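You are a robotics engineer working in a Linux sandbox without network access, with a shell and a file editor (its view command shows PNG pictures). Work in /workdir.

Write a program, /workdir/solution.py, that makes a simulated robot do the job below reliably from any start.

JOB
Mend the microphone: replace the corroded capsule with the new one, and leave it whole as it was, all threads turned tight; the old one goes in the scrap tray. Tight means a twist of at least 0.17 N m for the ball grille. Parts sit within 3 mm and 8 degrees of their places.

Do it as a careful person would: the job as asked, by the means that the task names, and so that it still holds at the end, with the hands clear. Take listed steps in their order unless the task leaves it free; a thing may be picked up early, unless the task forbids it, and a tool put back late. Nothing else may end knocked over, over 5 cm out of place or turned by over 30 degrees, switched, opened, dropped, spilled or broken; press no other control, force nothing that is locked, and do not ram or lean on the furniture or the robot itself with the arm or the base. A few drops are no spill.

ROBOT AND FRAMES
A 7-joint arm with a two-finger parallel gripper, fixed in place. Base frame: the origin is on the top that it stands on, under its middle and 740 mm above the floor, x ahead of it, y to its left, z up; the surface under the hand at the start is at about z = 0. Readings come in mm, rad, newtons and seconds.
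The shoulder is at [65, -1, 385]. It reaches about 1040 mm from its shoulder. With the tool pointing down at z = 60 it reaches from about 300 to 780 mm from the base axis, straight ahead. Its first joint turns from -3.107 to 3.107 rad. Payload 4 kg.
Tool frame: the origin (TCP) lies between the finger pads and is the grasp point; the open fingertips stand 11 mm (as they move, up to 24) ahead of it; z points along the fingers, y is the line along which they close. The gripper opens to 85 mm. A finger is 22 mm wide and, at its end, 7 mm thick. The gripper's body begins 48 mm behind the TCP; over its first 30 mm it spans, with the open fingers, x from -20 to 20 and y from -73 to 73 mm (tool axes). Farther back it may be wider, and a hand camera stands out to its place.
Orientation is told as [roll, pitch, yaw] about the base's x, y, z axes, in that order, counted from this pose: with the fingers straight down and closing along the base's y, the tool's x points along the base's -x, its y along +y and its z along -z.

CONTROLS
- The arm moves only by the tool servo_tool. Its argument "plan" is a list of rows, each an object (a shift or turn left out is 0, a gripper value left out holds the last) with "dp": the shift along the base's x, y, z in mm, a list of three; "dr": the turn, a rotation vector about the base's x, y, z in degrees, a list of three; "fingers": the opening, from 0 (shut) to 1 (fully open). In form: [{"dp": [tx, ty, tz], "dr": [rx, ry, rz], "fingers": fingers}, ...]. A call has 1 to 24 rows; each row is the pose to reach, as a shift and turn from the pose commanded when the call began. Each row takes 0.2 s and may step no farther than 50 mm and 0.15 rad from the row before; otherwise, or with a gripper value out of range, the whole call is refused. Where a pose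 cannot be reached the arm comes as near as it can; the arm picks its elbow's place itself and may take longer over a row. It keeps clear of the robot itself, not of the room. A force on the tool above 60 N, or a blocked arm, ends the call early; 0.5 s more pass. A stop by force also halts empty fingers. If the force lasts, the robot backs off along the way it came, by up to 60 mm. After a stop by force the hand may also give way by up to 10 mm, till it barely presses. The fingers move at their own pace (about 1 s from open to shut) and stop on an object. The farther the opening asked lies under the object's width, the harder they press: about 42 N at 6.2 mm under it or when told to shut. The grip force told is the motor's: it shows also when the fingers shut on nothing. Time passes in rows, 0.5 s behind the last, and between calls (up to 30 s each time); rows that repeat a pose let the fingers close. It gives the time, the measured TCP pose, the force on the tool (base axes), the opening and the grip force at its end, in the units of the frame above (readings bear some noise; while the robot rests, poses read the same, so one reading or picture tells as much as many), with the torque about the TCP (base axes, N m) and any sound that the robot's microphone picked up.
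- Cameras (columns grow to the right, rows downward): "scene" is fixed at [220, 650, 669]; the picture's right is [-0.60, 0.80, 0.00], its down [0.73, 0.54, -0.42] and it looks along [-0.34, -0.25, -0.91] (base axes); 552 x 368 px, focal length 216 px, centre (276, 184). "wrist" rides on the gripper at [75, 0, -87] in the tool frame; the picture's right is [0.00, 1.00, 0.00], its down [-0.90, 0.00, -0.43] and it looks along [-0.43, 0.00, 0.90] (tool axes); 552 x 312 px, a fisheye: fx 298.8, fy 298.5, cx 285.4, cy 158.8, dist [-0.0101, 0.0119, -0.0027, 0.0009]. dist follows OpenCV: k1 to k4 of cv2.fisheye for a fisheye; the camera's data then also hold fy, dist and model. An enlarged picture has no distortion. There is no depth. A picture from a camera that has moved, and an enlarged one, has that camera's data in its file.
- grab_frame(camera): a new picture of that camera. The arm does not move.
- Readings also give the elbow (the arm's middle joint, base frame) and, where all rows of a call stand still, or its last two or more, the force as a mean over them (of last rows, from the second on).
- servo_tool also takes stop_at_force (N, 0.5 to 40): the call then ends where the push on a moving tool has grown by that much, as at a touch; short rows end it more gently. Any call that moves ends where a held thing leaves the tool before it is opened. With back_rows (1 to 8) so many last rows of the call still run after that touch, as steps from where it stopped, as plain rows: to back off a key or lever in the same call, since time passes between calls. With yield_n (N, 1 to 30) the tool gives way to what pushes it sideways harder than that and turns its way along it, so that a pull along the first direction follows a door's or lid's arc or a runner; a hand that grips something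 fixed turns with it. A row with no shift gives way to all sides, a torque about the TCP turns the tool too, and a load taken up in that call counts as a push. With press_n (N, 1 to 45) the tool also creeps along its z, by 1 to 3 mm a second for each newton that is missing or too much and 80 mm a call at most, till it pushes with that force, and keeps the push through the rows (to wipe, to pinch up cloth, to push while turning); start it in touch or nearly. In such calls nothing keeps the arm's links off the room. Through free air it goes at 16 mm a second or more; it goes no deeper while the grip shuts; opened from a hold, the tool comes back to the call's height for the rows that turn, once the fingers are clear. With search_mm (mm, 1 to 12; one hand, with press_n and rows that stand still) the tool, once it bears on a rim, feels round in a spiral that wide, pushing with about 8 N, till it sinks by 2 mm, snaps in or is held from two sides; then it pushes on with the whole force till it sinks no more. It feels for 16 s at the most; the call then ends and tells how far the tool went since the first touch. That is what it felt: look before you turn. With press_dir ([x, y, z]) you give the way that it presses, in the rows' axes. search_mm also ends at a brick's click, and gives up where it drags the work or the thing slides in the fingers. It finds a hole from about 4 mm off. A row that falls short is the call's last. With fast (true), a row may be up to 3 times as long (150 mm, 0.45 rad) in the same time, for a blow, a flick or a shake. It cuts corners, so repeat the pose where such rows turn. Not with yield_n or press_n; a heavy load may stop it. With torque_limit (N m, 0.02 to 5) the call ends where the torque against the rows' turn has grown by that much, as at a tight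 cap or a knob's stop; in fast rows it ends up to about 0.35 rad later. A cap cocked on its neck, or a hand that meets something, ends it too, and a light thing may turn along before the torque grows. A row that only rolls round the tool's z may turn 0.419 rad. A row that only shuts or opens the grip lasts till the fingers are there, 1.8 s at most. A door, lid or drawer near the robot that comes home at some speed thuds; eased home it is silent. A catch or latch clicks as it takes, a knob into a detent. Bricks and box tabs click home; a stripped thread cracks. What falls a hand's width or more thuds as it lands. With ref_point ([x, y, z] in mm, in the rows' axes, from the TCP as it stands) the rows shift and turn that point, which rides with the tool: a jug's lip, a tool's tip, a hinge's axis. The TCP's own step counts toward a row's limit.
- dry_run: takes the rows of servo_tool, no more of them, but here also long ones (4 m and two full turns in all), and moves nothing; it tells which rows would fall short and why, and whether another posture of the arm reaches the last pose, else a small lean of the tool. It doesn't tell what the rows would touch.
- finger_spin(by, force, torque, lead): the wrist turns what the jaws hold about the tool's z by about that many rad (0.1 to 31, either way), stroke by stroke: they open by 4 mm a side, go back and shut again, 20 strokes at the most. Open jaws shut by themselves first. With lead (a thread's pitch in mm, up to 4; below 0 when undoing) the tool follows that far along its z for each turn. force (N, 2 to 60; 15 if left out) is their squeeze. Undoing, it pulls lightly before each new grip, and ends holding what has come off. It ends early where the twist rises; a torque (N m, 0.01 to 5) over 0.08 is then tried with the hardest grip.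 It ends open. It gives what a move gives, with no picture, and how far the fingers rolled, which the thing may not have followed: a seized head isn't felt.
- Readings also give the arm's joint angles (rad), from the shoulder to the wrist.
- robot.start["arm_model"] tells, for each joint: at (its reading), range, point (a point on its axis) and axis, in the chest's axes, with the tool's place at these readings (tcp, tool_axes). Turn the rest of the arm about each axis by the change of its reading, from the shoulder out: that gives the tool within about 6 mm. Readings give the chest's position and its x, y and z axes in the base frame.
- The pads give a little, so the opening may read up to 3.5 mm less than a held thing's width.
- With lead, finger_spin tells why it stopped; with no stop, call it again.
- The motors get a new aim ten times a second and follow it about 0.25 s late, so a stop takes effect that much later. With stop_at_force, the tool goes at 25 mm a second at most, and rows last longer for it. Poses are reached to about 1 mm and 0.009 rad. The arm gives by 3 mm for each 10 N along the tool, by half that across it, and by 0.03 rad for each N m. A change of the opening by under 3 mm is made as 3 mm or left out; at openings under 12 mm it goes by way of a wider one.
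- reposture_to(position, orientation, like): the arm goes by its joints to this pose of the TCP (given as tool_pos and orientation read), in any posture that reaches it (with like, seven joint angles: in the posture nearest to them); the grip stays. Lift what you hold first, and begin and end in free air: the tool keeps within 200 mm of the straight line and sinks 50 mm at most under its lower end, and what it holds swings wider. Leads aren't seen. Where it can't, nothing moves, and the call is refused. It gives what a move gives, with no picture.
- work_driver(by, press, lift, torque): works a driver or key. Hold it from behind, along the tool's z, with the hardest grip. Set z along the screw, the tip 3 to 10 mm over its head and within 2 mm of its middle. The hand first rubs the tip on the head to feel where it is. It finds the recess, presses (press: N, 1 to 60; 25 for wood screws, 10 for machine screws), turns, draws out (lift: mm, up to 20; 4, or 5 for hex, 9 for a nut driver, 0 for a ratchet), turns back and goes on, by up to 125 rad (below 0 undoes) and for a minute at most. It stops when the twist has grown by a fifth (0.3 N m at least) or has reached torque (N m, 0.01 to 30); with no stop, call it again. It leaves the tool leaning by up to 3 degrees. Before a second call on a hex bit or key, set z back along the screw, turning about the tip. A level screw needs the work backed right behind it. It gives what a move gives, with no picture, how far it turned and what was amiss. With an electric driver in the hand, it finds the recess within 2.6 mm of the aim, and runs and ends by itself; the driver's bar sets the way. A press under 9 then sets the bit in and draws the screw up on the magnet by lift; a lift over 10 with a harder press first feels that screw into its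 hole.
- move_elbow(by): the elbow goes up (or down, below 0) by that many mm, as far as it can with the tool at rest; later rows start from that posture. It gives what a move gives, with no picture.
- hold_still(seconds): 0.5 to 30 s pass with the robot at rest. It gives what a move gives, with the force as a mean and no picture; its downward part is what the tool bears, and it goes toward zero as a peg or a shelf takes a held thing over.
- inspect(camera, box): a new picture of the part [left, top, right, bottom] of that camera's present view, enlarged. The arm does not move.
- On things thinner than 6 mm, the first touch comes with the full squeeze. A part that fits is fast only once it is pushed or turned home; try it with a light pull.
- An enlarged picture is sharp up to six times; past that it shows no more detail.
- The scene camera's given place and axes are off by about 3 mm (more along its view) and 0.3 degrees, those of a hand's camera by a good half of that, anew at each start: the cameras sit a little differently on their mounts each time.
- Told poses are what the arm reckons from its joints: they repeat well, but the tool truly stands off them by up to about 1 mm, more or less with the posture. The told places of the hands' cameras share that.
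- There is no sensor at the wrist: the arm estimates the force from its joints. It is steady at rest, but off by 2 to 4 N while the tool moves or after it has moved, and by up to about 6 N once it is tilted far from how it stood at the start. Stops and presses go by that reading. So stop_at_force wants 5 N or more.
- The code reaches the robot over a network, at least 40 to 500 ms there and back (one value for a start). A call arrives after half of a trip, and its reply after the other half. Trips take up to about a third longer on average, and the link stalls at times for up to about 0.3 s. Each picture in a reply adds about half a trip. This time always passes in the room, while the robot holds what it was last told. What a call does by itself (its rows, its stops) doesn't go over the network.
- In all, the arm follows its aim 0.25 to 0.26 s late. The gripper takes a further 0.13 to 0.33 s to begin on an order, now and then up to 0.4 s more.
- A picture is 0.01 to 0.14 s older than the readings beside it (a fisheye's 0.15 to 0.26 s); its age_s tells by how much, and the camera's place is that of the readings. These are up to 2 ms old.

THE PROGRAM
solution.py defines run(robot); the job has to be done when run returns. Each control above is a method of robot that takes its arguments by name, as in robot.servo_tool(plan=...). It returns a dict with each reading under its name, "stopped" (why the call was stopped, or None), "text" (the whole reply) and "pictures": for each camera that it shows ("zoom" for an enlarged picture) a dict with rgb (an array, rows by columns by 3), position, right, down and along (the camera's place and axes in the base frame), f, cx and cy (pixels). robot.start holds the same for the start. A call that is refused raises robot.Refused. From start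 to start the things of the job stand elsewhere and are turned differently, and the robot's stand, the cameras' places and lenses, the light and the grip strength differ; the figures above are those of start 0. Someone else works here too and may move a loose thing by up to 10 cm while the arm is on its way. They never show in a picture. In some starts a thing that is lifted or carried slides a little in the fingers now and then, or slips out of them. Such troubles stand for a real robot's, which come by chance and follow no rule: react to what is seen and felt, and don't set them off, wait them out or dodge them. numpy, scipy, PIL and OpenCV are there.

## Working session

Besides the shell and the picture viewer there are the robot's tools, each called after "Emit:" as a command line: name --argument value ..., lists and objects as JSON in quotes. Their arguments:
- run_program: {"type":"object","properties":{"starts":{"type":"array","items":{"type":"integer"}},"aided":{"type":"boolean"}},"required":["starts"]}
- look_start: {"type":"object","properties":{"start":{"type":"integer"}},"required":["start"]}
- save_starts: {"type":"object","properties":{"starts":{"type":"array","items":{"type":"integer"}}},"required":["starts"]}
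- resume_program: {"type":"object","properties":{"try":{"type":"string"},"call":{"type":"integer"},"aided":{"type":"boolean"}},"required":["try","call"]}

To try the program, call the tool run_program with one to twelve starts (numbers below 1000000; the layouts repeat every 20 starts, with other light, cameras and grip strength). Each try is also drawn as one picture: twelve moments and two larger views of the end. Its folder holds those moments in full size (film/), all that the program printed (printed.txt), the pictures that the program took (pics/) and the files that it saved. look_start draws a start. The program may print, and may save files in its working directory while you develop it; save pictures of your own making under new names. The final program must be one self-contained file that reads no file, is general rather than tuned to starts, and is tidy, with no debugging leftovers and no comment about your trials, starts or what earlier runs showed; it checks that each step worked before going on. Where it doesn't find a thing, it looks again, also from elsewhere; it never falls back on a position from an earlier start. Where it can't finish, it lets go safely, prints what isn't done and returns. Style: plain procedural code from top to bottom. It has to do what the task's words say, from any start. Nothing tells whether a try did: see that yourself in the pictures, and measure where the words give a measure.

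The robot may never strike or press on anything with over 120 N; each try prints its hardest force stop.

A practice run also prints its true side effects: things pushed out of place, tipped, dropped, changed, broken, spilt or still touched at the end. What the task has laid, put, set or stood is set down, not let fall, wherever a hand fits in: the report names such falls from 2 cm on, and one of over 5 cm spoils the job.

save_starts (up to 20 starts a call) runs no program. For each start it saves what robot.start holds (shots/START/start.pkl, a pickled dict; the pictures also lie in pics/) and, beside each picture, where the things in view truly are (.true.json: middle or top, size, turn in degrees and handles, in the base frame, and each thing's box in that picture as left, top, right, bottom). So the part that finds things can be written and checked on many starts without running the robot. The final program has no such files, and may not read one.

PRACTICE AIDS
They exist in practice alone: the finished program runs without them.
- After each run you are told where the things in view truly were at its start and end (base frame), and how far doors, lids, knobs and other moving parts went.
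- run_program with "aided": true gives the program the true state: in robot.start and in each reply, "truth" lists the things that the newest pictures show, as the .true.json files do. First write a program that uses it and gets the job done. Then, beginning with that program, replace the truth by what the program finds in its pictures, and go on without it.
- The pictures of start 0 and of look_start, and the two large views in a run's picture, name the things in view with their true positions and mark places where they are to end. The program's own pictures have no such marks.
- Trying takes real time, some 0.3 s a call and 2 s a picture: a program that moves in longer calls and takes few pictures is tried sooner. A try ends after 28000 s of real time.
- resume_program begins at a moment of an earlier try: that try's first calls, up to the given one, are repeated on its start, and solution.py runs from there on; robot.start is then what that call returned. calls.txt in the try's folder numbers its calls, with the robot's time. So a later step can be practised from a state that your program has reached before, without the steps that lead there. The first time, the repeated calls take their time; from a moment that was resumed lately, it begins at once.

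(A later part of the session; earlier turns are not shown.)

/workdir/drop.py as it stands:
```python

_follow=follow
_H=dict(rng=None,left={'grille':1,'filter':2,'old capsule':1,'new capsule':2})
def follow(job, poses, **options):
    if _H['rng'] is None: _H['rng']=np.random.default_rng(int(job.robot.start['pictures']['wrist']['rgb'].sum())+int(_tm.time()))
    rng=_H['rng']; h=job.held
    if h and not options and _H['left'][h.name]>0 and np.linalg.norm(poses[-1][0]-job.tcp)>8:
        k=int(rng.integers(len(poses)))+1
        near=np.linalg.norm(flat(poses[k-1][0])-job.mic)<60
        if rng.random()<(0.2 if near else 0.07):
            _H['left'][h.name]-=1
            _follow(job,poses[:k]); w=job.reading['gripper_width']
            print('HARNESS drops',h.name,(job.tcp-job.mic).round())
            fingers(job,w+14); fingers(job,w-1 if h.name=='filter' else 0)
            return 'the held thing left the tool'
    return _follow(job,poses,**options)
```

```bash
cd /workdir; ls; wc -l p1.py p2.py p3.py p4.py p9.py drop.py; cat mk.sh
```

```text
core.py
dev.py
drop.py
kin.py
lib.py
m.py
mk.sh
off.py
old
p1.py
p2.py
p3.py
p4.py
p8.py
p9.py
pics
pr.sh
runs
shots
solution.py
start0
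tile.py
vlog.py
  214 p1.py
  204 p2.py
  517 p3.py
  696 p4.py
   72 p9.py
   16 drop.py
 1719 total
cd /workdir
cat p1.py p2.py p3.py p4.py > core.py
if [ "$1" = final ]; then cp core.py solution.py; else cat core.py p9.py $1 > solution.py; fi
python3 -c "import ast;ast.parse(open('/workdir/solution.py').read())"
```

```bash
cd /workdir; cat p1.py p2.py
```

```text
"""Replace a vocal microphone's capsule and close the microphone again.

Lengths are in mm and angles in degrees, in the base frame unless said otherwise.
A part's pose is its middle and its axis, the unit vector toward its top end.
The hand's attitude is a heading (where its camera side points) and a lean
(about the closing line; above 0 the hand's body leans to the camera side).
"""
from types import SimpleNamespace

import cv2
import numpy as np
from scipy import ndimage
from scipy.optimize import least_squares
from scipy.spatial.transform import Rotation

UP = np.array([0.0, 0.0, 1.0])
TOOL_DOWN = np.diag([-1.0, 1.0, -1.0])
SHOULDER = np.array([60.0, 0.0, 385.0])
LINKS = (420.8, 314.3, 310.0)   # upper arm, forearm, and from the wrist to the TCP
WRIST_REACH = 712.0             # from the shoulder to the wrist, short of a straight elbow
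WORKING = (0.5, 1.32, 1.32)     # shoulder, elbow and wrist angles (rad): the hand down, over the table
STANDING = (0.0, 0.5, 1.2)      # the same with the whole arm raised

# Colours as log(red/green), log(blue/green) and log brightness less the mat's: mean, spread.
COLOURS = {
    "mat": ((0.0, 0.0, -0.2), (0.06, 0.06, 0.7)),
    "foam": ((0.2, 0.17, -0.5), (0.08, 0.08, 0.5)),
    "black": ((0.18, 0.15, -1.1), (0.11, 0.11, 0.45)),
    "steel": ((0.2, 0.15, 0.2), (0.1, 0.1, 0.6)),
    "mesh": ((0.2, 0.15, -0.1), (0.1, 0.1, 0.8)),
    "blue": ((-0.25, 0.7, -0.35), (0.3, 0.25, 0.6)),
    "rust": ((0.55, -0.25, -0.4), (0.2, 0.25, 0.7)),
    "olive": ((0.25, -0.3, -0.6), (0.17, 0.25, 0.7)),
    "brass": ((0.5, -0.9, 0.0), (0.2, 0.5, 0.8)),
    "maroon": ((0.85, 0.15, -0.6), (0.35, 0.15, 0.7)),
}
MAIN_COLOURS = {"new capsule": "blue", "old capsule": "rust", "filter": "foam", "grille": "mesh", "socket": "brass"}


def capsule_profile(shell, band, face):
    return [(0, -18.5, "black", 0), (7.9, -18.5, "black", 1), (8.9, -17.5, "black", 0),
            (8.9, -6.6, shell, 0), (11.9, -6.6, shell, 1), (11.9, -2.5, band, 1), (11.9, 8.4, shell, 1),
            (11.9, 17.3, face, 1), (10.9, 18.5, face, 1), (0, 18.5, None, 0)]


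# The parts are turned bodies. A profile lists (radius, height over the middle, colour of the
# surface from there on, whether a line shows there) from the bottom up.
PROFILES = {
    "new capsule": capsule_profile("steel", "blue", "steel"),
    "old capsule": capsule_profile("olive", "rust", "rust"),
    "filter": [(0, -12, "black", 0), (12.5, -12, "foam", 1), (16.1, -12, "foam", 0),
               (16.1, 9.2, "foam", 0), (14.3, 11.8, "foam", 0), (0, 11.8, None, 0)],
    "grille": [(0, -27, "black", 0), (17.5, -27, "steel", 1), (20.5, -27, "steel", 0),
               (20.5, -18, "mesh", 1), (23.5, -11, "mesh", 0), (25.3, -3.5, "black", 0),
               (26, -3.5, "black", 1), (26, 4.2, "black", 1), (25.3, 4.2, "mesh", 0),
               (23.5, 11, "mesh", 0), (18.5, 20, "mesh", 0), (10, 25, "mesh", 0), (0, 27, None, 0)],
    "socket": [(0, -10, "maroon", 0), (20.5, -10, "maroon", 0), (20.5, -5.7, "maroon", 0),
               (19.8, -5, "maroon", 0), (16.5, -5, "brass", 0), (16.5, -0.5, "brass", 1),
               (16, 0, "brass", 0), (9.7, 0, "black", 1), (0, 0, None, 0)],
}

# How each part is gripped: its width, how far under that the fingers are sent, the point of its
# axis that is taken, how far that lies ahead of the TCP, and its tilt when it lies on its side.
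CAPSULE_GRIP = SimpleNamespace(width=24.0, squeeze=85.0, point=4.5, ahead=15.0, lying=90.0)
GRIPS = {
    "new capsule": CAPSULE_GRIP,
    "old capsule": CAPSULE_GRIP,
    "filter": SimpleNamespace(width=32.2, squeeze=1.7, point=2.0, ahead=12.0, lying=90.0),
    "grille": SimpleNamespace(width=52.0, squeeze=85.0, point=0.0, ahead=2.0, lying=77.0),
}

# The height of each part's middle in the microphone as it stands in its holder.
SEATS = {"socket": 124.0, "old capsule": 131.0, "new capsule": 131.0, "filter": 143.0, "grille": 145.0}

THREAD_PITCH = 1.0
TIGHTEN_TO = 0.45       # N m, well over the 0.17 asked for
SURVEY_HEIGHT = 330.0
CELL = 2.5              # of the maps of the table
MAP_REACH = 500.0       # from the microphone to the maps' edges
ATTEMPTS = 40
TIME_LIMIT = 2400.0     # seconds


class Unfinished(Exception):
    """The job cannot go on."""


class Setback(Exception):
    """A step went wrong in a way that a new attempt may mend."""


# ---------------------------------------------------------------- geometry

def unit(v):
    return v / np.linalg.norm(v, axis=-1, keepdims=True)


def level(heading):
    return np.array([np.cos(np.radians(heading)), np.sin(np.radians(heading)), 0.0])


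def heading_of(v):
    return float(np.degrees(np.arctan2(v[1], v[0])))


def tilt_of(axis):
    return float(np.degrees(np.arccos(np.clip(axis[2], -1, 1))))


def axis_at(heading, tilt):
    return level(heading) * np.sin(np.radians(tilt)) + UP * np.cos(np.radians(tilt))


def wrap(angle):
    return (angle + 180.0) % 360.0 - 180.0


def flat(p):
    return np.array([p[0], p[1], 0.0])


def axes_around(axis):
    """Rows: two directions across the axis, and the axis."""
    across = unit(np.cross(axis, UP if abs(axis[2]) < 0.7 else [1.0, 0.0, 0.0]))
    return np.array([across, np.cross(axis, across), axis])


def project(picture, points):
    d = np.asarray(points) - picture["position"]
    x, y, z = d @ picture["right"], d @ picture["down"], d @ picture["along"]
    if picture.get("model") == "fisheye":
        off = np.hypot(x, y) + 1e-9
        angle = np.arctan2(off, z)
        scale = angle * np.polyval([*picture["dist"][::-1], 1.0], angle ** 2) / off
    else:
        scale = 1.0 / np.maximum(z, 1e-3)
    return np.stack([picture["cx"] + picture["f"] * x * scale,
                     picture["cy"] + picture.get("fy", picture["f"]) * y * scale], -1)


def sample(image, pixels):
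    """The image's values at these pixels, and which of them lie inside it."""
    height, width = image.shape[:2]
    u, v = pixels[..., 0], pixels[..., 1]
    inside = (u >= 0) & (u <= width - 1) & (v >= 0) & (v <= height - 1)
    count = u.size
    grid = np.zeros((-(-count // 1024) * 1024, 2), np.float32)
    grid[:count] = np.clip(pixels.reshape(-1, 2), -1, 2000)
    values = cv2.remap(image, grid.reshape(-1, 1024, 2), None, cv2.INTER_LINEAR,
                       borderMode=cv2.BORDER_REPLICATE)
    return values.reshape(len(grid), -1)[:count].reshape(u.shape + image.shape[2:]), inside


# ---------------------------------------------------------------- the parts' shapes

def corners(name):
    return np.array([row[:2] for row in PROFILES[name]], float)


def seated_top(name):
    return SEATS[name] + corners(name)[-1, 1]


def size_of(name):
    return float(np.linalg.norm(corners(name), axis=1).max())


def rest_height(name, axis):
    """How high the middle lies when the part touches the table with its axis so."""
    r, h = corners(name).T
    return float(np.max(r * np.hypot(axis[0], axis[1]) - h * axis[2]))


def in_sight(name, points, eye):
    """Which points of the part its own body does not hide (all in the part's axes)."""
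    r, h = corners(name).T
    steps = np.array([0.7, 1.5, 2.5, 4, 6, 9, 13, 18, 24, 32])
    ray = points[:, None] + unit(eye - points)[:, None] * steps[:, None]
    radius = np.interp(ray[..., 2], h + 1e-6 * np.arange(len(h)), r, left=0, right=0)
    return ~np.any(np.hypot(ray[..., 0], ray[..., 1]) < radius - 0.1, axis=1)


def ring(radius, height, angles):
    return np.stack(np.broadcast_arrays(radius * np.cos(angles), radius * np.sin(angles), height), -1)


def facing(start, end, points, eye):
    """Whether the surface between two profile corners faces the eye at these points."""
    normal = (unit(points * [1, 1, 0]) * (end[1] - start[1]) + UP * (start[0] - end[0]))
    return np.sum(normal * (eye - points), axis=1) > 0


def outline(name, eye):
    """Points and tangents of the lines that the part shows to the eye, in its own axes."""
    profile, shape = PROFILES[name], corners(name)
    points, tangents = [], []
    for i in range(1, len(shape) - 1):
        angles = np.linspace(0, 2 * np.pi, int(shape[i, 0] * 4), endpoint=False)
        circle = ring(*shape[i], angles)
        below, above = facing(shape[i - 1], shape[i], circle, eye), facing(shape[i], shape[i + 1], circle, eye)
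        shows = (below | above) if profile[i][3] else (below != above)
        points.append(circle[shows])
        tangents.append(ring(1.0, 0.0, angles[shows] + np.pi / 2))
        (r0, h0), (r1, h1) = shape[i], shape[i + 1]
        if h1 - h0 > 2:
            t = np.linspace(0.1, 0.9, int((h1 - h0) / 1.5))
            cosine = (r0 + (r1 - r0) / (h1 - h0) * (eye[2] - h0)) / (np.hypot(eye[0], eye[1]) + 1e-9)
            for side in (-1, 1) if abs(cosine) < 1 else ():
                angle = np.arctan2(eye[1], eye[0]) + side * np.arccos(cosine)
                points.append(ring(r0 + (r1 - r0) * t, h0 + (h1 - h0) * t, angle))
                tangents.append(np.tile(unit(ring(r1 - r0, h1 - h0, angle)), (len(t), 1)))
    points, tangents = np.concatenate(points), np.concatenate(tangents)
    seen = in_sight(name, points, eye)
    return points[seen], tangents[seen]


def skin(name, eye):
    """Points of each colour that the part shows to the eye, and points just outside its outline."""
    profile, shape = PROFILES[name], corners(name)
    patches, rim = {}, []
    for start, end, row in zip(shape[:-1], shape[1:], profile):
        length = np.linalg.norm(end - start)
        count = int(length / 2.5)
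        for t in (np.arange(count) + 0.5) / max(count, 1):
            radius, height = start + t * (end - start)
            circle = ring(radius, height, np.linspace(0, 2 * np.pi, int(radius * 1.3) + 2, endpoint=False) + t)
            outward = (unit(circle * [1, 1, 0]) * (end[1] - start[1]) + UP * (start[0] - end[0])) / length
            circle = circle[np.sum(outward * unit(eye - circle), axis=1) > 0.3]
            patches.setdefault(row[2], []).append(circle[in_sight(name, circle, eye)])
        rim.append(ring(*end, np.linspace(0, 2 * np.pi, 32, endpoint=False)))
    patches = {colour: np.concatenate(points) for colour, points in patches.items()}
    view = axes_around(unit(eye))
    rim = np.concatenate(rim) - eye
    rim = eye - rim * (np.linalg.norm(eye) / (rim @ view[2]))[:, None]
    around = ring(1.0, 0.0, np.linspace(0, 2 * np.pi, 36, endpoint=False)) @ view
    edge = np.max(rim @ around.T, axis=0)
    cosines = np.maximum(around @ around.T, 1e-3)
    outside = around * (np.min(edge / cosines, axis=1) + 2.5)[:, None]
    return {colour: points for colour, points in patches.items() if len(points) >= 5}, outside


# ---------------------------------------------------------------- reading pictures

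def prepare(picture):
    """Adds 'tint': each pixel's colour in the terms of COLOURS, so whatever the light."""
    blur = max(0.6, picture["f"] / 1100.0)
    log = np.log(cv2.GaussianBlur(picture["rgb"].astype(np.float32), (0, 0), blur) + 6.0)
    tint = np.dstack([log[..., 0] - log[..., 1], log[..., 2] - log[..., 1], log.mean(axis=2)])
    pixels = tint[::3, ::3].reshape(-1, 3)
    mat = np.array([-0.19, -0.18, np.median(pixels[:, 2])])
    for radius in (0.14, 0.08, 0.05):
        green = pixels[np.linalg.norm(pixels[:, :2] - mat[:2], axis=1) < radius]
        if len(green) > 200:
            mat = np.median(green, axis=0)
    picture["tint"] = (tint - mat).astype(np.float32)
    return picture


def likeness(tint, colour):
    """From 0 to 1, how well the tints go with a colour, or with what the parts stand before."""
    if colour == "ground":
        return np.maximum(likeness(tint, "mat"), np.clip((tint[..., 0] - 0.33) / 0.12, 0, 1))
    mean, spread = np.array(COLOURS[colour], np.float32)
    return 1.0 / (1.0 + (np.sum(((tint - mean) / spread) ** 2, axis=-1) / 4.0) ** 2)


def colour_match(name, picture, middles, axis, alone=False):
    """From 0 to 1 for each of these nearby places, how like the part the picture looks there: in
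    all its colours and the ground around it, or alone in the most telling colour that shows."""
    axes = axes_around(axis)
    patches, outside = skin(name, axes @ (picture["position"] - middles.mean(axis=0)))
    areas = [*patches.items(), ("ground", outside)]
    if alone:
        areas = [max(patches.items(), key=lambda patch: (patch[0] == MAIN_COLOURS[name], len(patch[1])))]
    total, weights = 0.0, 0.0
    for colour, points in areas:
        tint, inside = sample(picture["tint"], project(picture, middles[:, None] + points @ axes))
        weight = weights if colour == "ground" else np.sqrt(len(points))
        total = total + weight * np.mean(likeness(tint, colour) * inside, axis=1)
        weights += weight
    return total / weights


def edge_strength(picture, pixels, normals, half):
    """From 0 to 1, how strongly the picture changes across these pixels."""
    a, inside = sample(picture["tint"], pixels + normals * half)
    b, _ = sample(picture["tint"], pixels - normals * half)
    contrast = np.linalg.norm((a - b) * [2.5, 2.5, 1.0], axis=-1)
    return inside * contrast / (contrast + 0.15)


def drawn(name, picture, middle, axis):
    """The part's lines at a pose: points from its middle, their pixels and normals, pixels per mm."""
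    axes = axes_around(axis)
    points, tangents = outline(name, axes @ (picture["position"] - middle))
    points, tangents = points @ axes, tangents @ axes
    pixels = project(picture, middle + points)
    along = unit(project(picture, middle + points + 0.1 * tangents) - pixels)
    scale = np.linalg.norm(project(picture, middle + picture["right"]) - project(picture, middle))
    return points, pixels, along[:, ::-1] * [1, -1], scale


def edge_match(name, picture, middles, axis):
    """From 0 to 1 for each of these nearby places, how well the part's lines meet edges."""
    points, _, normals, scale = drawn(name, picture, middles.mean(axis=0), axis)
    pixels = project(picture, middles[:, None] + points)
    return edge_strength(picture, pixels, normals, max(1.0, 0.35 * scale)).mean(axis=1)


def fit_edges(name, picture, middle, axis, frame, slack):
    """Draws the part's lines onto the picture's edges. slack tells how far it may shift along
    (mm) and turn about (degrees) each of the frame's columns. Returns its pose, the share of
    the lines that lie on edges, and whether that and its colour show it to be the part."""
    slack = np.concatenate([slack[:3], np.radians(slack[3:])])
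    moved, share = np.zeros(6), 0.0
    for reach in (1.6, 1.6, 1.0, 1.0, 0.6, 0.6, 0.45):
        points, pixels, normals, scale = drawn(name, picture, middle, axis)
        offsets = np.linspace(-1, 1, 25) * max(reach, 1.5 / scale)
        strength = edge_strength(picture, pixels[:, None] + normals[:, None] * offsets[:, None] * scale,
                                 normals[:, None], max(0.8, 0.15 * scale))
        votes = strength * np.exp(-0.5 * (offsets / offsets[-1]) ** 2)
        votes = np.maximum(votes - 0.85 * votes.max(axis=1, keepdims=True), 0) * (
            np.abs(offsets - offsets[votes.argmax(axis=1)][:, None]) < 0.4) + 1e-12
        miss = votes @ offsets / votes.sum(axis=1)
        trust = np.clip((strength.max(axis=1) - 0.2) / 0.3, 0, 1)
        motions = [np.tile(d, (len(points), 1)) for d in frame.T] + [np.cross(d, points) for d in frame.T]
        slopes = np.stack([np.sum((project(picture, middle + points + 0.01 * m) - pixels) * normals, axis=1)
                           for m in motions], 1) / (0.01 * scale)
        step = np.zeros(6)
        for _ in range(4):
            weight = trust / (1 + ((miss - slopes @ step) / (0.35 * reach)) ** 2) ** 2 / 0.6 ** 2
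            step = np.linalg.solve(slopes.T @ (slopes * weight[:, None]) + np.diag(slack ** -2.0),
                                   slopes.T @ (weight * miss) - moved / slack ** 2)
        share = float(np.mean((trust > 0.5) & (np.abs(miss - slopes @ step) < 0.22)))
        moved += step
        middle = middle + frame @ step[:3]
        axis = Rotation.from_rotvec(frame @ step[3:]).apply(axis)
    found = share > 0.55 and colour_match(name, picture, middle[None], axis, alone=True)[0] > 0.35
    return SimpleNamespace(middle=middle, axis=axis, share=share, found=found)


def grid_around(middle, first, second, reach, step):
    ticks = np.arange(-reach, reach + 1e-6, step)
    return middle + (ticks[:, None, None] * first + ticks[None, :, None] * second).reshape(-1, 3)


def level_grid(middle, reach, step):
    return grid_around(middle, level(0), level(90), reach, step)


def resting_axes(name, step):
    """The ways in which the part can rest on something flat."""
    tilts = (GRIPS[name].lying, 110.0, 145.0) if name == "grille" else (GRIPS[name].lying,)
    return [UP, -UP] + [axis_at(h, tilt) for tilt in tilts for h in np.arange(0.0, 360.0, step)]


def recognise(name, picture, guesses, slack):
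    """The best fit among the guesses, each a level grid of middles with an axis, or None."""
    rough = []
    for middles, axis in guesses:
        score = colour_match(name, picture, middles, axis) + 0.5 * edge_match(name, picture, middles, axis)
        rough.append((score.max(), middles[score.argmax()], axis))
    best, best_score = None, 0.0
    for _, middle, axis in sorted(rough, key=lambda entry: -entry[0])[:8]:
        middles = level_grid(middle, 3.0, 0.5)
        middle = middles[edge_match(name, picture, middles, axis).argmax()]
        fit = fit_edges(name, picture, middle, axis, np.eye(3), slack)
        length = len(drawn(name, picture, fit.middle, fit.axis)[0]) / (8.0 * corners(name)[:, 0].max())
        score = (colour_match(name, picture, fit.middle[None], fit.axis)[0]
                 + fit.share + 0.25 * length * (2 * fit.share - 1))
        if fit.found and score > best_score:
            best, best_score = fit, score
    return best


def top_view(picture, around, reach, height):
    """The picture's tints on a level square of cells, which cells it shows, and their places."""
    places = level_grid(flat(around) + UP * height, reach, CELL)
    places = places.reshape(int(np.sqrt(len(places))), -1, 3)
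    tint, inside = sample(picture["tint"], project(picture, places))
    return tint, inside & ((places - picture["position"]) @ picture["along"] > 0), places


def blobs(mask, places):
    """Each patch of the mask as its cells, its rectangle's middle, long side and short side."""
    labels, count = ndimage.label(ndimage.binary_closing(mask, iterations=2))
    for label in np.flatnonzero(np.bincount(labels.ravel(), minlength=count + 1)[1:] > 150) + 1:
        cells = labels == label
        middle, sides, _ = cv2.minAreaRect(places[cells][:, :2].astype(np.float32))
        yield cells, flat(middle), max(sides), min(sides)


def is_orange(tint):
    return (tint[..., 0] > 0.38) & (tint[..., 0] < 0.95) & (tint[..., 1] < -0.13)


def spot_holders(picture):
    """Places of orange plates that lie on the mat; those drawn on the leaflet lie on paper."""
    tint, inside, places = top_view(picture, SHOULDER, 950.0, 10.0)
    mat = likeness(tint, "mat") > 0.5
    found = []
    for cells, middle, long, short in blobs(inside & is_orange(tint), places):
        away = ndimage.distance_transform_edt(~cells) * CELL
        on_mat = np.mean(mat[(away > 8) & (away < 25) & inside])
        if 50 < long < 190 and 30 < short < 130 and on_mat > 0.4 and reach_of(middle) > 250:
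            found.append((on_mat - abs(long - 115) / 300 - abs(short - 65) / 300, middle))
    return found


def spot_tray(picture, around):
    """The scrap tray's middle and outline, if the picture shows it whole."""
    tint, inside, places = top_view(picture, around, MAP_REACH, 16.0)
    red = inside & (tint[..., 0] > 0.5) & (tint[..., 1] > -0.1)
    for cells, middle, long, short in blobs(red, places):
        if abs(long - 110) < 16 and abs(short - 85) < 16 and cells.sum() * CELL ** 2 > 0.6 * long * short:
            box = cv2.boxPoints(cv2.minAreaRect(places[cells][:, :2].astype(np.float32)))
            return SimpleNamespace(middle=middle, box=box)
    return None
```

```bash
cd /workdir; cat p3.py
```

```text
# ---------------------------------------------------------------- the arm

def note(job, reading):
    job.reading, job.tcp = reading, np.array(reading["tool_pos"], float)
    job.axes = Rotation.from_euler("xyz", reading["orientation"]).as_matrix() @ TOOL_DOWN
    job.heard += str(reading.get("heard", ""))
    return reading


def act(job, control, **arguments):
    return note(job, getattr(job.robot, control)(**arguments))


def attitude(heading, lean=0.0):
    return Rotation.from_euler("yz", [-lean, heading - 180.0], degrees=True).as_matrix() @ TOOL_DOWN


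def split(axes):
    """An attitude as a heading and the rotation vector that then leans it."""
    turn = np.cross(-UP, axes[:, 2])
    turn *= np.radians(tilt_of(-axes[:, 2])) / (np.linalg.norm(turn) + 1e-12)
    return heading_of(Rotation.from_rotvec(-turn).apply(axes[:, 0])), turn


def angle_between(axes, other):
    return np.degrees(Rotation.from_matrix(axes @ other.T).magnitude())


def bearing(p):
    return heading_of(p - SHOULDER)


def reach_of(p):
    return float(np.linalg.norm(flat(p - SHOULDER)))


def stretch(p, axes):
    return float(np.linalg.norm(p - axes[:, 2] * LINKS[2] - SHOULDER))


def tip_length(opening):
    return 24.3 - 13.3 * (opening / 85.0) ** 2.4


def way(job, start, end, axes, step):
    """Poses along a line, turning from the present attitude the way round that the wrist allows."""
    (h0, lean0), (h1, lean1) = split(job.axes), split(axes)
    joint = np.degrees(job.reading["joint angles"][6])
    wound = joint + wrap(h0 - bearing(start) - joint)
    turn = wrap(h1 - h0)
    if abs(turn) > 10:
        turn = wrap(h1 - bearing(end)) - wound + wrap(bearing(end) - bearing(start))
    angle = np.radians(abs(turn)) + np.linalg.norm(lean1 - lean0)
    count = int(np.ceil(max(np.linalg.norm(end - start) / step, angle / 0.14, 1)))
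    return [(start + (end - start) * t,
             Rotation.from_rotvec(lean0 + (lean1 - lean0) * t).as_matrix() @ attitude(h0 + turn * t))
            for t in np.arange(1, count + 1) / count]


def rows(origin, axes, poses):
    """The poses as a plan's rows. A turn that grows past half a circle keeps its sense."""
    plan, last = [], np.zeros(3)
    for p, a in poses:
        turn = Rotation.from_matrix(a @ axes.T).as_rotvec(degrees=True)
        last = min(turn, turn - 360 * unit(turn + 1e-9), key=lambda t: np.linalg.norm(t - last))
        plan.append({"dp": (p - origin).tolist(), "dr": last.tolist()})
    return plan


def follow(job, poses, **options):
    """Runs through the poses and returns why it stopped, if it did."""
    origin, poses = (job.tcp, job.axes), poses + poses[-1:]
    for first in range(0, len(poses), 24):
        batch = poses[first:first + 24]
        if act(job, "servo_tool", plan=rows(*origin, batch), **options)["stopped"]:
            return job.reading["stopped"]
        origin = batch[-1]
    return ""


def move(job, target, axes=None, step=35.0):
    """Goes straight through free air and makes sure of arriving, with whatever is held."""
    axes = job.axes if axes is None else axes
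    for _ in range(8 if job.held else 3):
        stopped = follow(job, way(job, job.tcp, target, axes, step))
        if job.held and stopped:
            check_held(job)
        if stopped and "left the tool" not in stopped:
            break
        if not stopped and np.linalg.norm(job.tcp - target) < 2.5 and angle_between(job.axes, axes) < 1.7:
            return
    job.shunned.append((target, axes))
    raise Setback("the arm did not get there" + (stopped and ": " + stopped))


def line_up(job, target, axes):
    """Moves, then takes out what the joints' friction leaves of the error."""
    move(job, target, axes, 15.0)
    for _ in range(3):
        error = flat(target - job.tcp)
        if np.linalg.norm(error) < 0.35:
            break
        nudge(job, 0.7 * error)


def nudge(job, shift, turn=(0.0, 0.0, 0.0)):
    """Shifts the aim, whatever the tool bears on."""
    return act(job, "servo_tool", plan=[{"dp": list(map(float, shift)), "dr": list(map(float, turn))}] * 2)


def feel(job, target, force=6.0, enough=3.0):
    """Goes toward the target till a touch and returns the way left. The force reading wanders,
    so an early stop counts only when it comes again."""
    axes, touches = job.axes, 0
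    for _ in range(5):
        stopped = follow(job, way(job, job.tcp, target, axes, 4.5), stop_at_force=force)
        left = float(np.linalg.norm(job.tcp - target))
        if job.held and "left the tool" in stopped:
            check_held(job)
        else:
            touches += 1
        if not stopped or left < enough or touches == 2:
            break
    return left


def fingers(job, opening):
    for _ in range(3):
        if not act(job, "servo_tool", plan=[{"fingers": float(np.clip(opening / 85.0, 0, 1))}])["stopped"]:
            break
    return job.reading["gripper_width"]


def let_go(job):
    fingers(job, job.reading["gripper_width"] + 16)
    job.held = None


def raise_elbow(job):
    """The elbow drifts aside as the wrist turns; one posture keeps the arm's own error the same."""
    if abs(job.reading["joint angles"][2]) > 0.3:
        act(job, "move_elbow", by=300)


def lookout(place):
    """The point above a place, or near it, where the hand is clear of everything and free to turn."""
    return flat(SHOULDER) + level(bearing(place)) * np.clip(reach_of(place), 400, 650) + UP * SURVEY_HEIGHT


def reposture(job, angles):
    """Moves by the joints to a posture with the elbow in line and the wrist's last joint as it is."""
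    swing, pitch, elbow, wrist = angles
    wound = float(np.clip(job.reading["joint angles"][6], -2.3, 2.3))
    pitches = np.degrees(np.cumsum([pitch, elbow, wrist]))
    target = SHOULDER + sum(length * axis_at(np.degrees(swing), tilt) for length, tilt in zip(LINKS, pitches))
    axes = Rotation.from_euler("ZYZ", [swing, pitch + elbow + wrist, np.pi - wound]).as_matrix()
    act(job, "reposture_to", position=target.tolist(),
        orientation=Rotation.from_matrix(axes @ TOOL_DOWN).as_euler("xyz").tolist(),
        like=[float(swing), pitch, 0.0, elbow, 0.0, wrist, wound])


def straighten(job, place):
    """Brings the raised, empty hand to the lookout over a place, with the elbow up. Where the
    robot's own mast is in the way, the arm stands up and swings over it."""
    swing = np.radians(bearing(place))
    try:
        reposture(job, (swing, *WORKING))
    except job.robot.Refused:
        reposture(job, (job.reading["joint angles"][0], *STANDING))
        reposture(job, (swing, *STANDING))
        reposture(job, (swing, *WORKING))
    move(job, lookout(place), attitude(split(job.axes)[0]))


def rise(job):
    """Takes the hand up out of everything's way."""
    high = 230.0 if stretch(flat(job.tcp) + UP * 230, job.axes) < WRIST_REACH else 130.0
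    if job.tcp[2] < high:
        move(job, flat(job.tcp) + UP * high, step=25.0)
    if reach_of(job.tcp) > 650:
        move(job, flat(lookout(job.tcp)) + UP * max(job.tcp[2], 230.0))
    move(job, lookout(job.tcp), attitude(split(job.axes)[0]))


# ---------------------------------------------------------------- the hand camera

def camera_axes(picture):
    return np.array([picture[key] for key in ("right", "down", "along")], float).T


def with_camera(picture, position, axes):
    return dict(picture, position=position, right=axes[:, 0], down=axes[:, 1], along=axes[:, 2])


def placed(job, picture):
    """Prepares a hand camera picture, with the camera's place corrected by the calibration.
    The arm settles after a move, so the hand's pose is brought up to date from the picture."""
    job.axes = Rotation.from_matrix(camera_axes(picture) @ camera_axes(job.lens).T).as_matrix()
    job.tcp = picture["position"] - job.axes @ job.lens["position"]
    mount = Rotation.from_rotvec(job.camera_error[3:]).as_matrix() @ camera_axes(job.lens)
    return prepare(with_camera(picture, picture["position"] + job.axes @ job.camera_error[:3], job.axes @ mount))


def snapshot(job):
    return placed(job, job.robot.grab_frame(camera="wrist")["pictures"]["wrist"])


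def close_up(job, point, radius):
    """An enlarged picture of what lies within the radius of a point."""
    lens, inward = job.lens, job.axes.T @ (point - job.tcp)
    half = radius * lens["f"] / np.linalg.norm(inward - lens["position"])
    size = np.array(lens["rgb"].shape[1::-1])
    pixel = np.clip(project(lens, inward), 20, size - 20)
    box = [int(v) for v in (*np.maximum(pixel - half, 0), *np.minimum(pixel + half, size))]
    return placed(job, job.robot.inspect(camera="wrist", box=box)["pictures"]["zoom"])


def see_seated(job, name, reach=4.0, picture=None, height_slack=0.05):
    """The part as it sits on the microphone, or None."""
    middle = job.mic + UP * SEATS[name]
    picture = picture or close_up(job, middle, corners(name).max() + reach + 8)
    return recognise(name, picture, [(level_grid(middle, reach, 2.0), UP)], (3, 3, height_slack, 0.05, 0.05, 0.05))


def see_on_top(job, name):
    """The part on the microphone, be it seated, cocked or merely lying on it, or None."""
    seat, under = job.mic + UP * SEATS[name], [part for part in job.stack if part != name][-1]
    picture = close_up(job, seat + UP * 8, corners(name).max() + 22)
    seen = recognise(name, picture, [(level_grid(seat + UP * rise, 4.0, 2.0), UP) for rise in (0, 3)],
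                     (3, 3, 4, 2, 2, 0.05))
    if seen and seen.share > 0.8:
        return seen
    uncovered = see_seated(job, under, picture=picture)
    if uncovered and uncovered.share > 0.88:
        return None
    guesses = [(level_grid(seat + UP * rise, 9.0, 3.0), axis) for rise in (0, 7, 14, 21)
               for axis in [UP] + [axis_at(h, tilt) for h in range(0, 360, 45) for tilt in (13, 28)]]
    guesses += [(level_grid(job.mic + UP * (seated_top(under) + rest_height(name, axis)), 12.0, 3.0), axis)
                for axis in resting_axes(name, 30.0)]
    return recognise(name, picture, guesses, (4, 4, 4, 8, 8, 10))


def see_resting(job, name, near, reach=18.0):
    """The part as it rests near a place, whichever way up, or None."""
    if near[2] > SEATS["socket"]:
        return see_on_top(job, name)
    picture = close_up(job, near, corners(name).max() + reach + 6)
    guesses = [(level_grid(flat(near) + UP * rest_height(name, axis), reach, 3.0), axis)
               for axis in resting_axes(name, 30.0 if name == "grille" else 15.0)]
    seen = recognise(name, picture, guesses, (5, 5, 4, 6, 6, 10))
    if seen is None:
        return None
    steady = min((0.0, GRIPS[name].lying, 180.0), key=lambda tilt: abs(tilt - tilt_of(seen.axis)))
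    axis = axis_at(heading_of(seen.axis), steady)
    drop = rest_height(name, axis) - seen.middle[2]
    if abs(steady - tilt_of(seen.axis)) > 8 or drop < -3.5:
        return seen
    ray = seen.middle - picture["position"]
    return fit_edges(name, picture, seen.middle + ray * drop / ray[2], axis, np.eye(3), (3, 3, 0.05, 0.05, 0.05, 5))


def held_pose(job):
    return job.tcp + job.axes @ job.held.middle, job.axes @ job.held.axis


def see_held(job):
    """The held part's middle and axis in the tool's axes, or None. It has most likely stayed or
    slid along the fingers, so turned poses are tried only where that fits badly."""
    name = job.held.name
    picture = close_up(job, held_pose(job)[0], corners(name).max() + 16)
    if name == "filter":
        picture["right"] = picture["right"] * min(1.0, job.reading["gripper_width"] / job.held.width)
    middle, axis = held_pose(job)
    shifts = grid_around(np.zeros(3), level(0) / 2, UP, 12.0, 0.8)
    middles, unlikely = middle + shifts @ job.axes.T, np.abs(shifts) @ [0.012, 0.0, 0.002]
    best, best_merit = None, 0.0
    for turn in (0, -5, 5, -10, 10, -16, 16, -24, 24, -33, 33):
        turned = Rotation.from_rotvec(job.axes[:, 1] * np.radians(turn)).apply(axis)
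        score = edge_match(name, picture, middles, turned) + 0.5 * colour_match(name, picture, middles, turned)
        fit = fit_edges(name, picture, middles[np.argmax(score - unlikely)], turned, job.axes,
                        (2, 1, 3, 0.05, 4 if turn else 0.05, 0.05))
        merit = fit.share - (0.08 + abs(turn) / 300 if turn else 0) * (2 if name == "grille" else 1)
        if fit.found and merit > best_merit:
            best, best_merit = fit, merit
        if best_merit > 0.84:
            break
    return best and (job.axes.T @ (best.middle - job.tcp), job.axes.T @ best.axis)


def check_held(job):
    """Follows a part that has slid in the fingers; gives up one that has slipped out. A rigid part
    also shows in the opening. What counts is the change since the first sighting, which takes
    the camera's own error out."""
    held = job.held
    apart = job.reading["gripper_width"] > held.width - 11
    seen = see_held(job) if apart else None
    if seen is None and apart and held.name != "filter":
        return
    if seen is None:
        job.held, job.lost = None, held.name
        raise Setback(f"the {held.name} is no longer in the fingers")
    middle, axis = seen
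    if held.bias is None:
        held.bias = (middle - held.middle) * (np.linalg.norm(middle - held.middle) < 2.5)
    slide, ray = middle - held.bias - held.middle, unit(middle - job.lens["position"])
    depth = slide[0] / ray[0]
    along_fingers = slide[2] - depth * ray[2]
    if abs(depth) > 2.2 or axis @ held.axis < np.cos(np.radians(3)):
        held.middle, held.axis = held.middle + slide * [1, 0, 1], axis
    elif abs(along_fingers) > 0.6:
        held.middle = held.middle + UP * along_fingers


# ---------------------------------------------------------------- the table

def cell_of(job, points):
    cells = np.rint((points[..., :2] - job.cells[0, 0, :2]) / CELL).astype(int)
    return tuple(np.moveaxis(np.clip(cells, 0, len(job.cells) - 1), -1, 0))


def distances(job, point):
    return np.linalg.norm(job.cells - flat(point), axis=-1)


def map_table(job, pictures):
    """Notes which cells show bare mat or the holder's plate from any side, and where the tray stands."""
    job.pictures, job.vacated, bare, plate = pictures, False, False, False
    for picture in pictures:
        tint, inside, job.cells = top_view(picture, job.mic, MAP_REACH, 0.0)
        bare = bare | ndimage.binary_opening(inside & (likeness(tint, "mat") > 0.6), iterations=2)
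        tint, inside, _ = top_view(picture, job.mic, MAP_REACH, 8.0)
        plate = plate | (inside & is_orange(tint))
    job.bare = ~ndimage.binary_opening(~bare)
    job.ever_bare = job.ever_bare | job.bare
    job.plate = ndimage.binary_closing(plate | job.bare) & ~job.bare & (distances(job, job.mic) < 80)
    job.tray = next(filter(None, (spot_tray(picture, job.mic) for picture in pictures)), None)


def hidden_by(job, name):
    """The cells that a resting part hides from the nearest of the survey's eyes."""
    middle = job.places[name].middle
    eye = min((picture["position"] for picture in job.pictures), key=lambda p: np.linalg.norm(p - middle))
    return np.linalg.norm(np.cross(middle - eye, unit(job.cells - eye)), axis=-1) < size_of(name) + 9


def tray_cells(job):
    cells = np.zeros(job.bare.shape, np.uint8)
    if job.tray:
        cv2.fillConvexPoly(cells, np.stack(cell_of(job, job.tray.box)[::-1], 1).astype(np.int32), 1)
    return cells > 0


def relief(job, without=None):
    """How high things may stand over each cell, a margin included; 0 over bare mat."""
    from_mic, tray = distances(job, job.mic), tray_cells(job)
    taken = ndimage.binary_opening(~job.bare & ~job.plate)
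    heights = taken * np.minimum(12 + 2.2 * CELL * ndimage.distance_transform_edt(taken), 275.0)
    heights *= ~(job.vacated | (hidden_by(job, without) if without in job.places else np.False_))
    heights[job.plate] = 9
    heights[(taken & (from_mic < 48) & ~job.ever_bare) | (from_mic < 24)] = 45
    for name in job.stack:
        heights[from_mic < corners(name)[:, 0].max()] = seated_top(name)
    heights[ndimage.binary_dilation(tray, iterations=3) & (heights > 24) & (from_mic > 48)] = 24
    heights[tray] = 24
    heights[ndimage.binary_erosion(tray, iterations=2)] = 4
    for name, place in job.places.items():
        if name != without:
            heights[distances(job, place.middle) < size_of(name)] = place.middle[2] + rest_height(name, -place.axis)
    return ndimage.maximum_filter(heights, size=5)


def hull(opening, held=None):
    """Points all over the hand and the wrist, and over what is held, in the tool's axes."""
    half, knuckle = opening / 2, 58 + 0.18 * opening
    boxes = [((-11, 11), (half, half + 8), (-15, tip_length(opening))),
             ((-13, 13), (half, half + 17), (-20, 3)),
             ((-15, 15), (half, 40 + 0.38 * opening), (-48, -20)),
             ((-20, 20), (0, knuckle), (-90, -48)),
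             ((-78, 40), (0, 22), (-105, -58)),
             ((-40, 40), (0, 40), (-150, -72)),
             ((40, 98), (0, 18), (-112, -84)),
             ((40, 92), (0, 48), (-178, -142)),
             ((-48, 48), (0, 48), (-360, -150))]
    points = []
    for box in boxes:
        ticks = [np.linspace(low, high, int((high - low) / 11) + 2) for low, high in box]
        points.append(np.stack(np.meshgrid(*ticks), -1).reshape(-1, 3))
    points += [p * [1, -1, 1] for p in points]
    if held:
        angles = np.linspace(0, 2 * np.pi, 16, endpoint=False)
        body = np.concatenate([ring(r, h, angles) for r, h in corners(held.name)])
        points.append(held.middle + body @ axes_around(held.axis))
    return np.concatenate(points)


def headroom(job, heights, points, p, axes):
    """How far each point of the hand in this pose stays above the things under it."""
    world = p + points @ axes.T
    under = heights[cell_of(job, world)]
    return np.where(under > 0, world[:, 2] - under, 99.0)


def crossing(job, target, axes):
    """The poses of the lowest level way to above the target that keeps well over everything."""
    heights, points = relief(job), hull(job.reading["gripper_width"], job.held)
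    clearance = 60.0 if np.linalg.norm(flat(target - job.tcp)) > 40 else 10.0
    top = max(job.tcp[2], target[2])
    while True:
        poses = way(job, flat(job.tcp) + UP * top, flat(target) + UP * top, axes, 10.0)
        lowest = min(top + (points @ a[2]).min() for _, a in poses)
        if top >= SURVEY_HEIGHT or (lowest > clearance
                                    and all(headroom(job, heights, points, p, a).min() > 15 for p, a in poses)):
            return poses
        top += 10.0


def in_reach(job, target, axes):
    """Whether the arm can travel to the target."""
    poses = crossing(job, target + UP * 40, axes)
    top = poses[0][0][2]
    poses = [(flat(job.tcp) + UP * top, job.axes), *poses[::-(len(poses) // 10 + 1)][::-1], (target, axes)]
    return "every row is in reach" in job.robot.dry_run(plan=rows(job.tcp, job.axes, poses))["text"]


def travel(job, target, axes):
    """Goes up as far as the things on the way ask, across, and down to the target."""
    top = crossing(job, target, axes)[0][0][2]
    if top > job.tcp[2] + 1:
        move(job, flat(job.tcp) + UP * top, step=25.0)
    move(job, flat(target) + UP * top, axes)
    if top > target[2] + 1:
        move(job, target, axes, 25.0)


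def look_round(job, place):
    """Pictures of the table, taken from above a place toward four sides."""
    if job.tcp[2] < SURVEY_HEIGHT - 40:
        rise(job)
    side = 1 if job.reading["joint angles"][6] > 0 else -1
    for turn in (135, 45, -45, -135):
        move(job, lookout(place), attitude(bearing(place) + side * turn))
        yield snapshot(job)


def look_further(job, place):
    """Like look_round, for a place that the arm may not get over: it looks from as near as it comes."""
    try:
        move(job, lookout(place), attitude(bearing(place)))
    except Setback:
        place = job.tcp
    return list(look_round(job, place))


def survey(job, further=()):
    pictures = list(look_round(job, job.mic))
    map_table(job, pictures + [picture for place in further for picture in look_further(job, place)])


def candidates(job, name, least=0.5):
    """Poses at which the last survey's pictures look like the part, the best first. Places that
    have never shown bare mat count for less, as other things stand there."""
    edge_near = ndimage.distance_transform_edt(~job.bare) * CELL
    likely = (edge_near > 4) & (edge_near < 50) & (distances(job, job.mic) > 28)
    for other, place in job.places.items():
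        if other != name:
            likely &= distances(job, place.middle) > size_of(other)
    likely[1::2], likely[:, 1::2] = False, False
    spots, size = job.cells[likely], corners(name)[:, 0].max()
    tinted, seen_by = 0.0, 0.0
    for picture in job.pictures:
        tint, inside = sample(picture["tint"], project(picture, spots + UP * 1.3 * size))
        tinted, seen_by = tinted + inside * likeness(tint, MAIN_COLOURS[name]), seen_by + inside
    spots = spots[tinted > 0.2 * seen_by]
    tiles, tray, found = np.floor(spots[:, :2] / 60).astype(int), tray_cells(job), []
    for tile in np.unique(tiles, axis=0):
        near = spots[np.all(tiles == tile, axis=1)]
        views = sorted(job.pictures, key=lambda p: -colour_match(name, p, near + UP * size, UP).max())[:2]
        if colour_match(name, views[0], near + UP * size, UP).max() < 0.3:
            continue
        cells = cell_of(job, near)
        for axis in resting_axes(name, 45.0 if name == "grille" else 30.0):
            middles = near + UP * (rest_height(name, axis) + 4.0 * tray[cells][:, None])
            score = np.mean([colour_match(name, picture, middles, axis) for picture in views], axis=0)
            score -= 0.25 * ~(job.ever_bare[cells] | tray[cells])
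            found.append((score.max(), SimpleNamespace(middle=middles[score.argmax()], axis=axis, score=score.max())))
    best = []
    for score, place in sorted(found, key=lambda entry: -entry[0]):
        if score > least and all(np.linalg.norm(flat(place.middle - other.middle)) > 25 for other in best):
            best.append(place)
    return best


def search(job, name):
    """Yields where the part may be: from a new look at the table, from a wider look, and then
    wherever there is a faint likeness."""
    wider, tried = [job.mic + 240 * level(bearing(job.mic) + turn) for turn in (90, 180, 270, 0)], []
    for further, least in (((), 0.5), (wider, 0.5), ((), 0.3)):
        survey(job, further)
        fresh = [place for place in candidates(job, name, least)
                 if all(np.linalg.norm(flat(place.middle - other.middle)) > 20 for other in tried)]
        tried += fresh[:5]
        yield from fresh[:5]


def whereabouts(job, name):
    """Where the part is thought to rest; if that is not known, it is looked for."""
    if job.reading["clock"] > TIME_LIMIT:
        raise Unfinished("the job is taking too long")
    if name not in job.places:
        place = next(job.searches.setdefault(name, search(job, name)), None)
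        if place is None:
            job.lost = name
            raise Setback(f"the {name} is nowhere to be seen within reach")
        job.places[name] = place
    return job.places[name]
```

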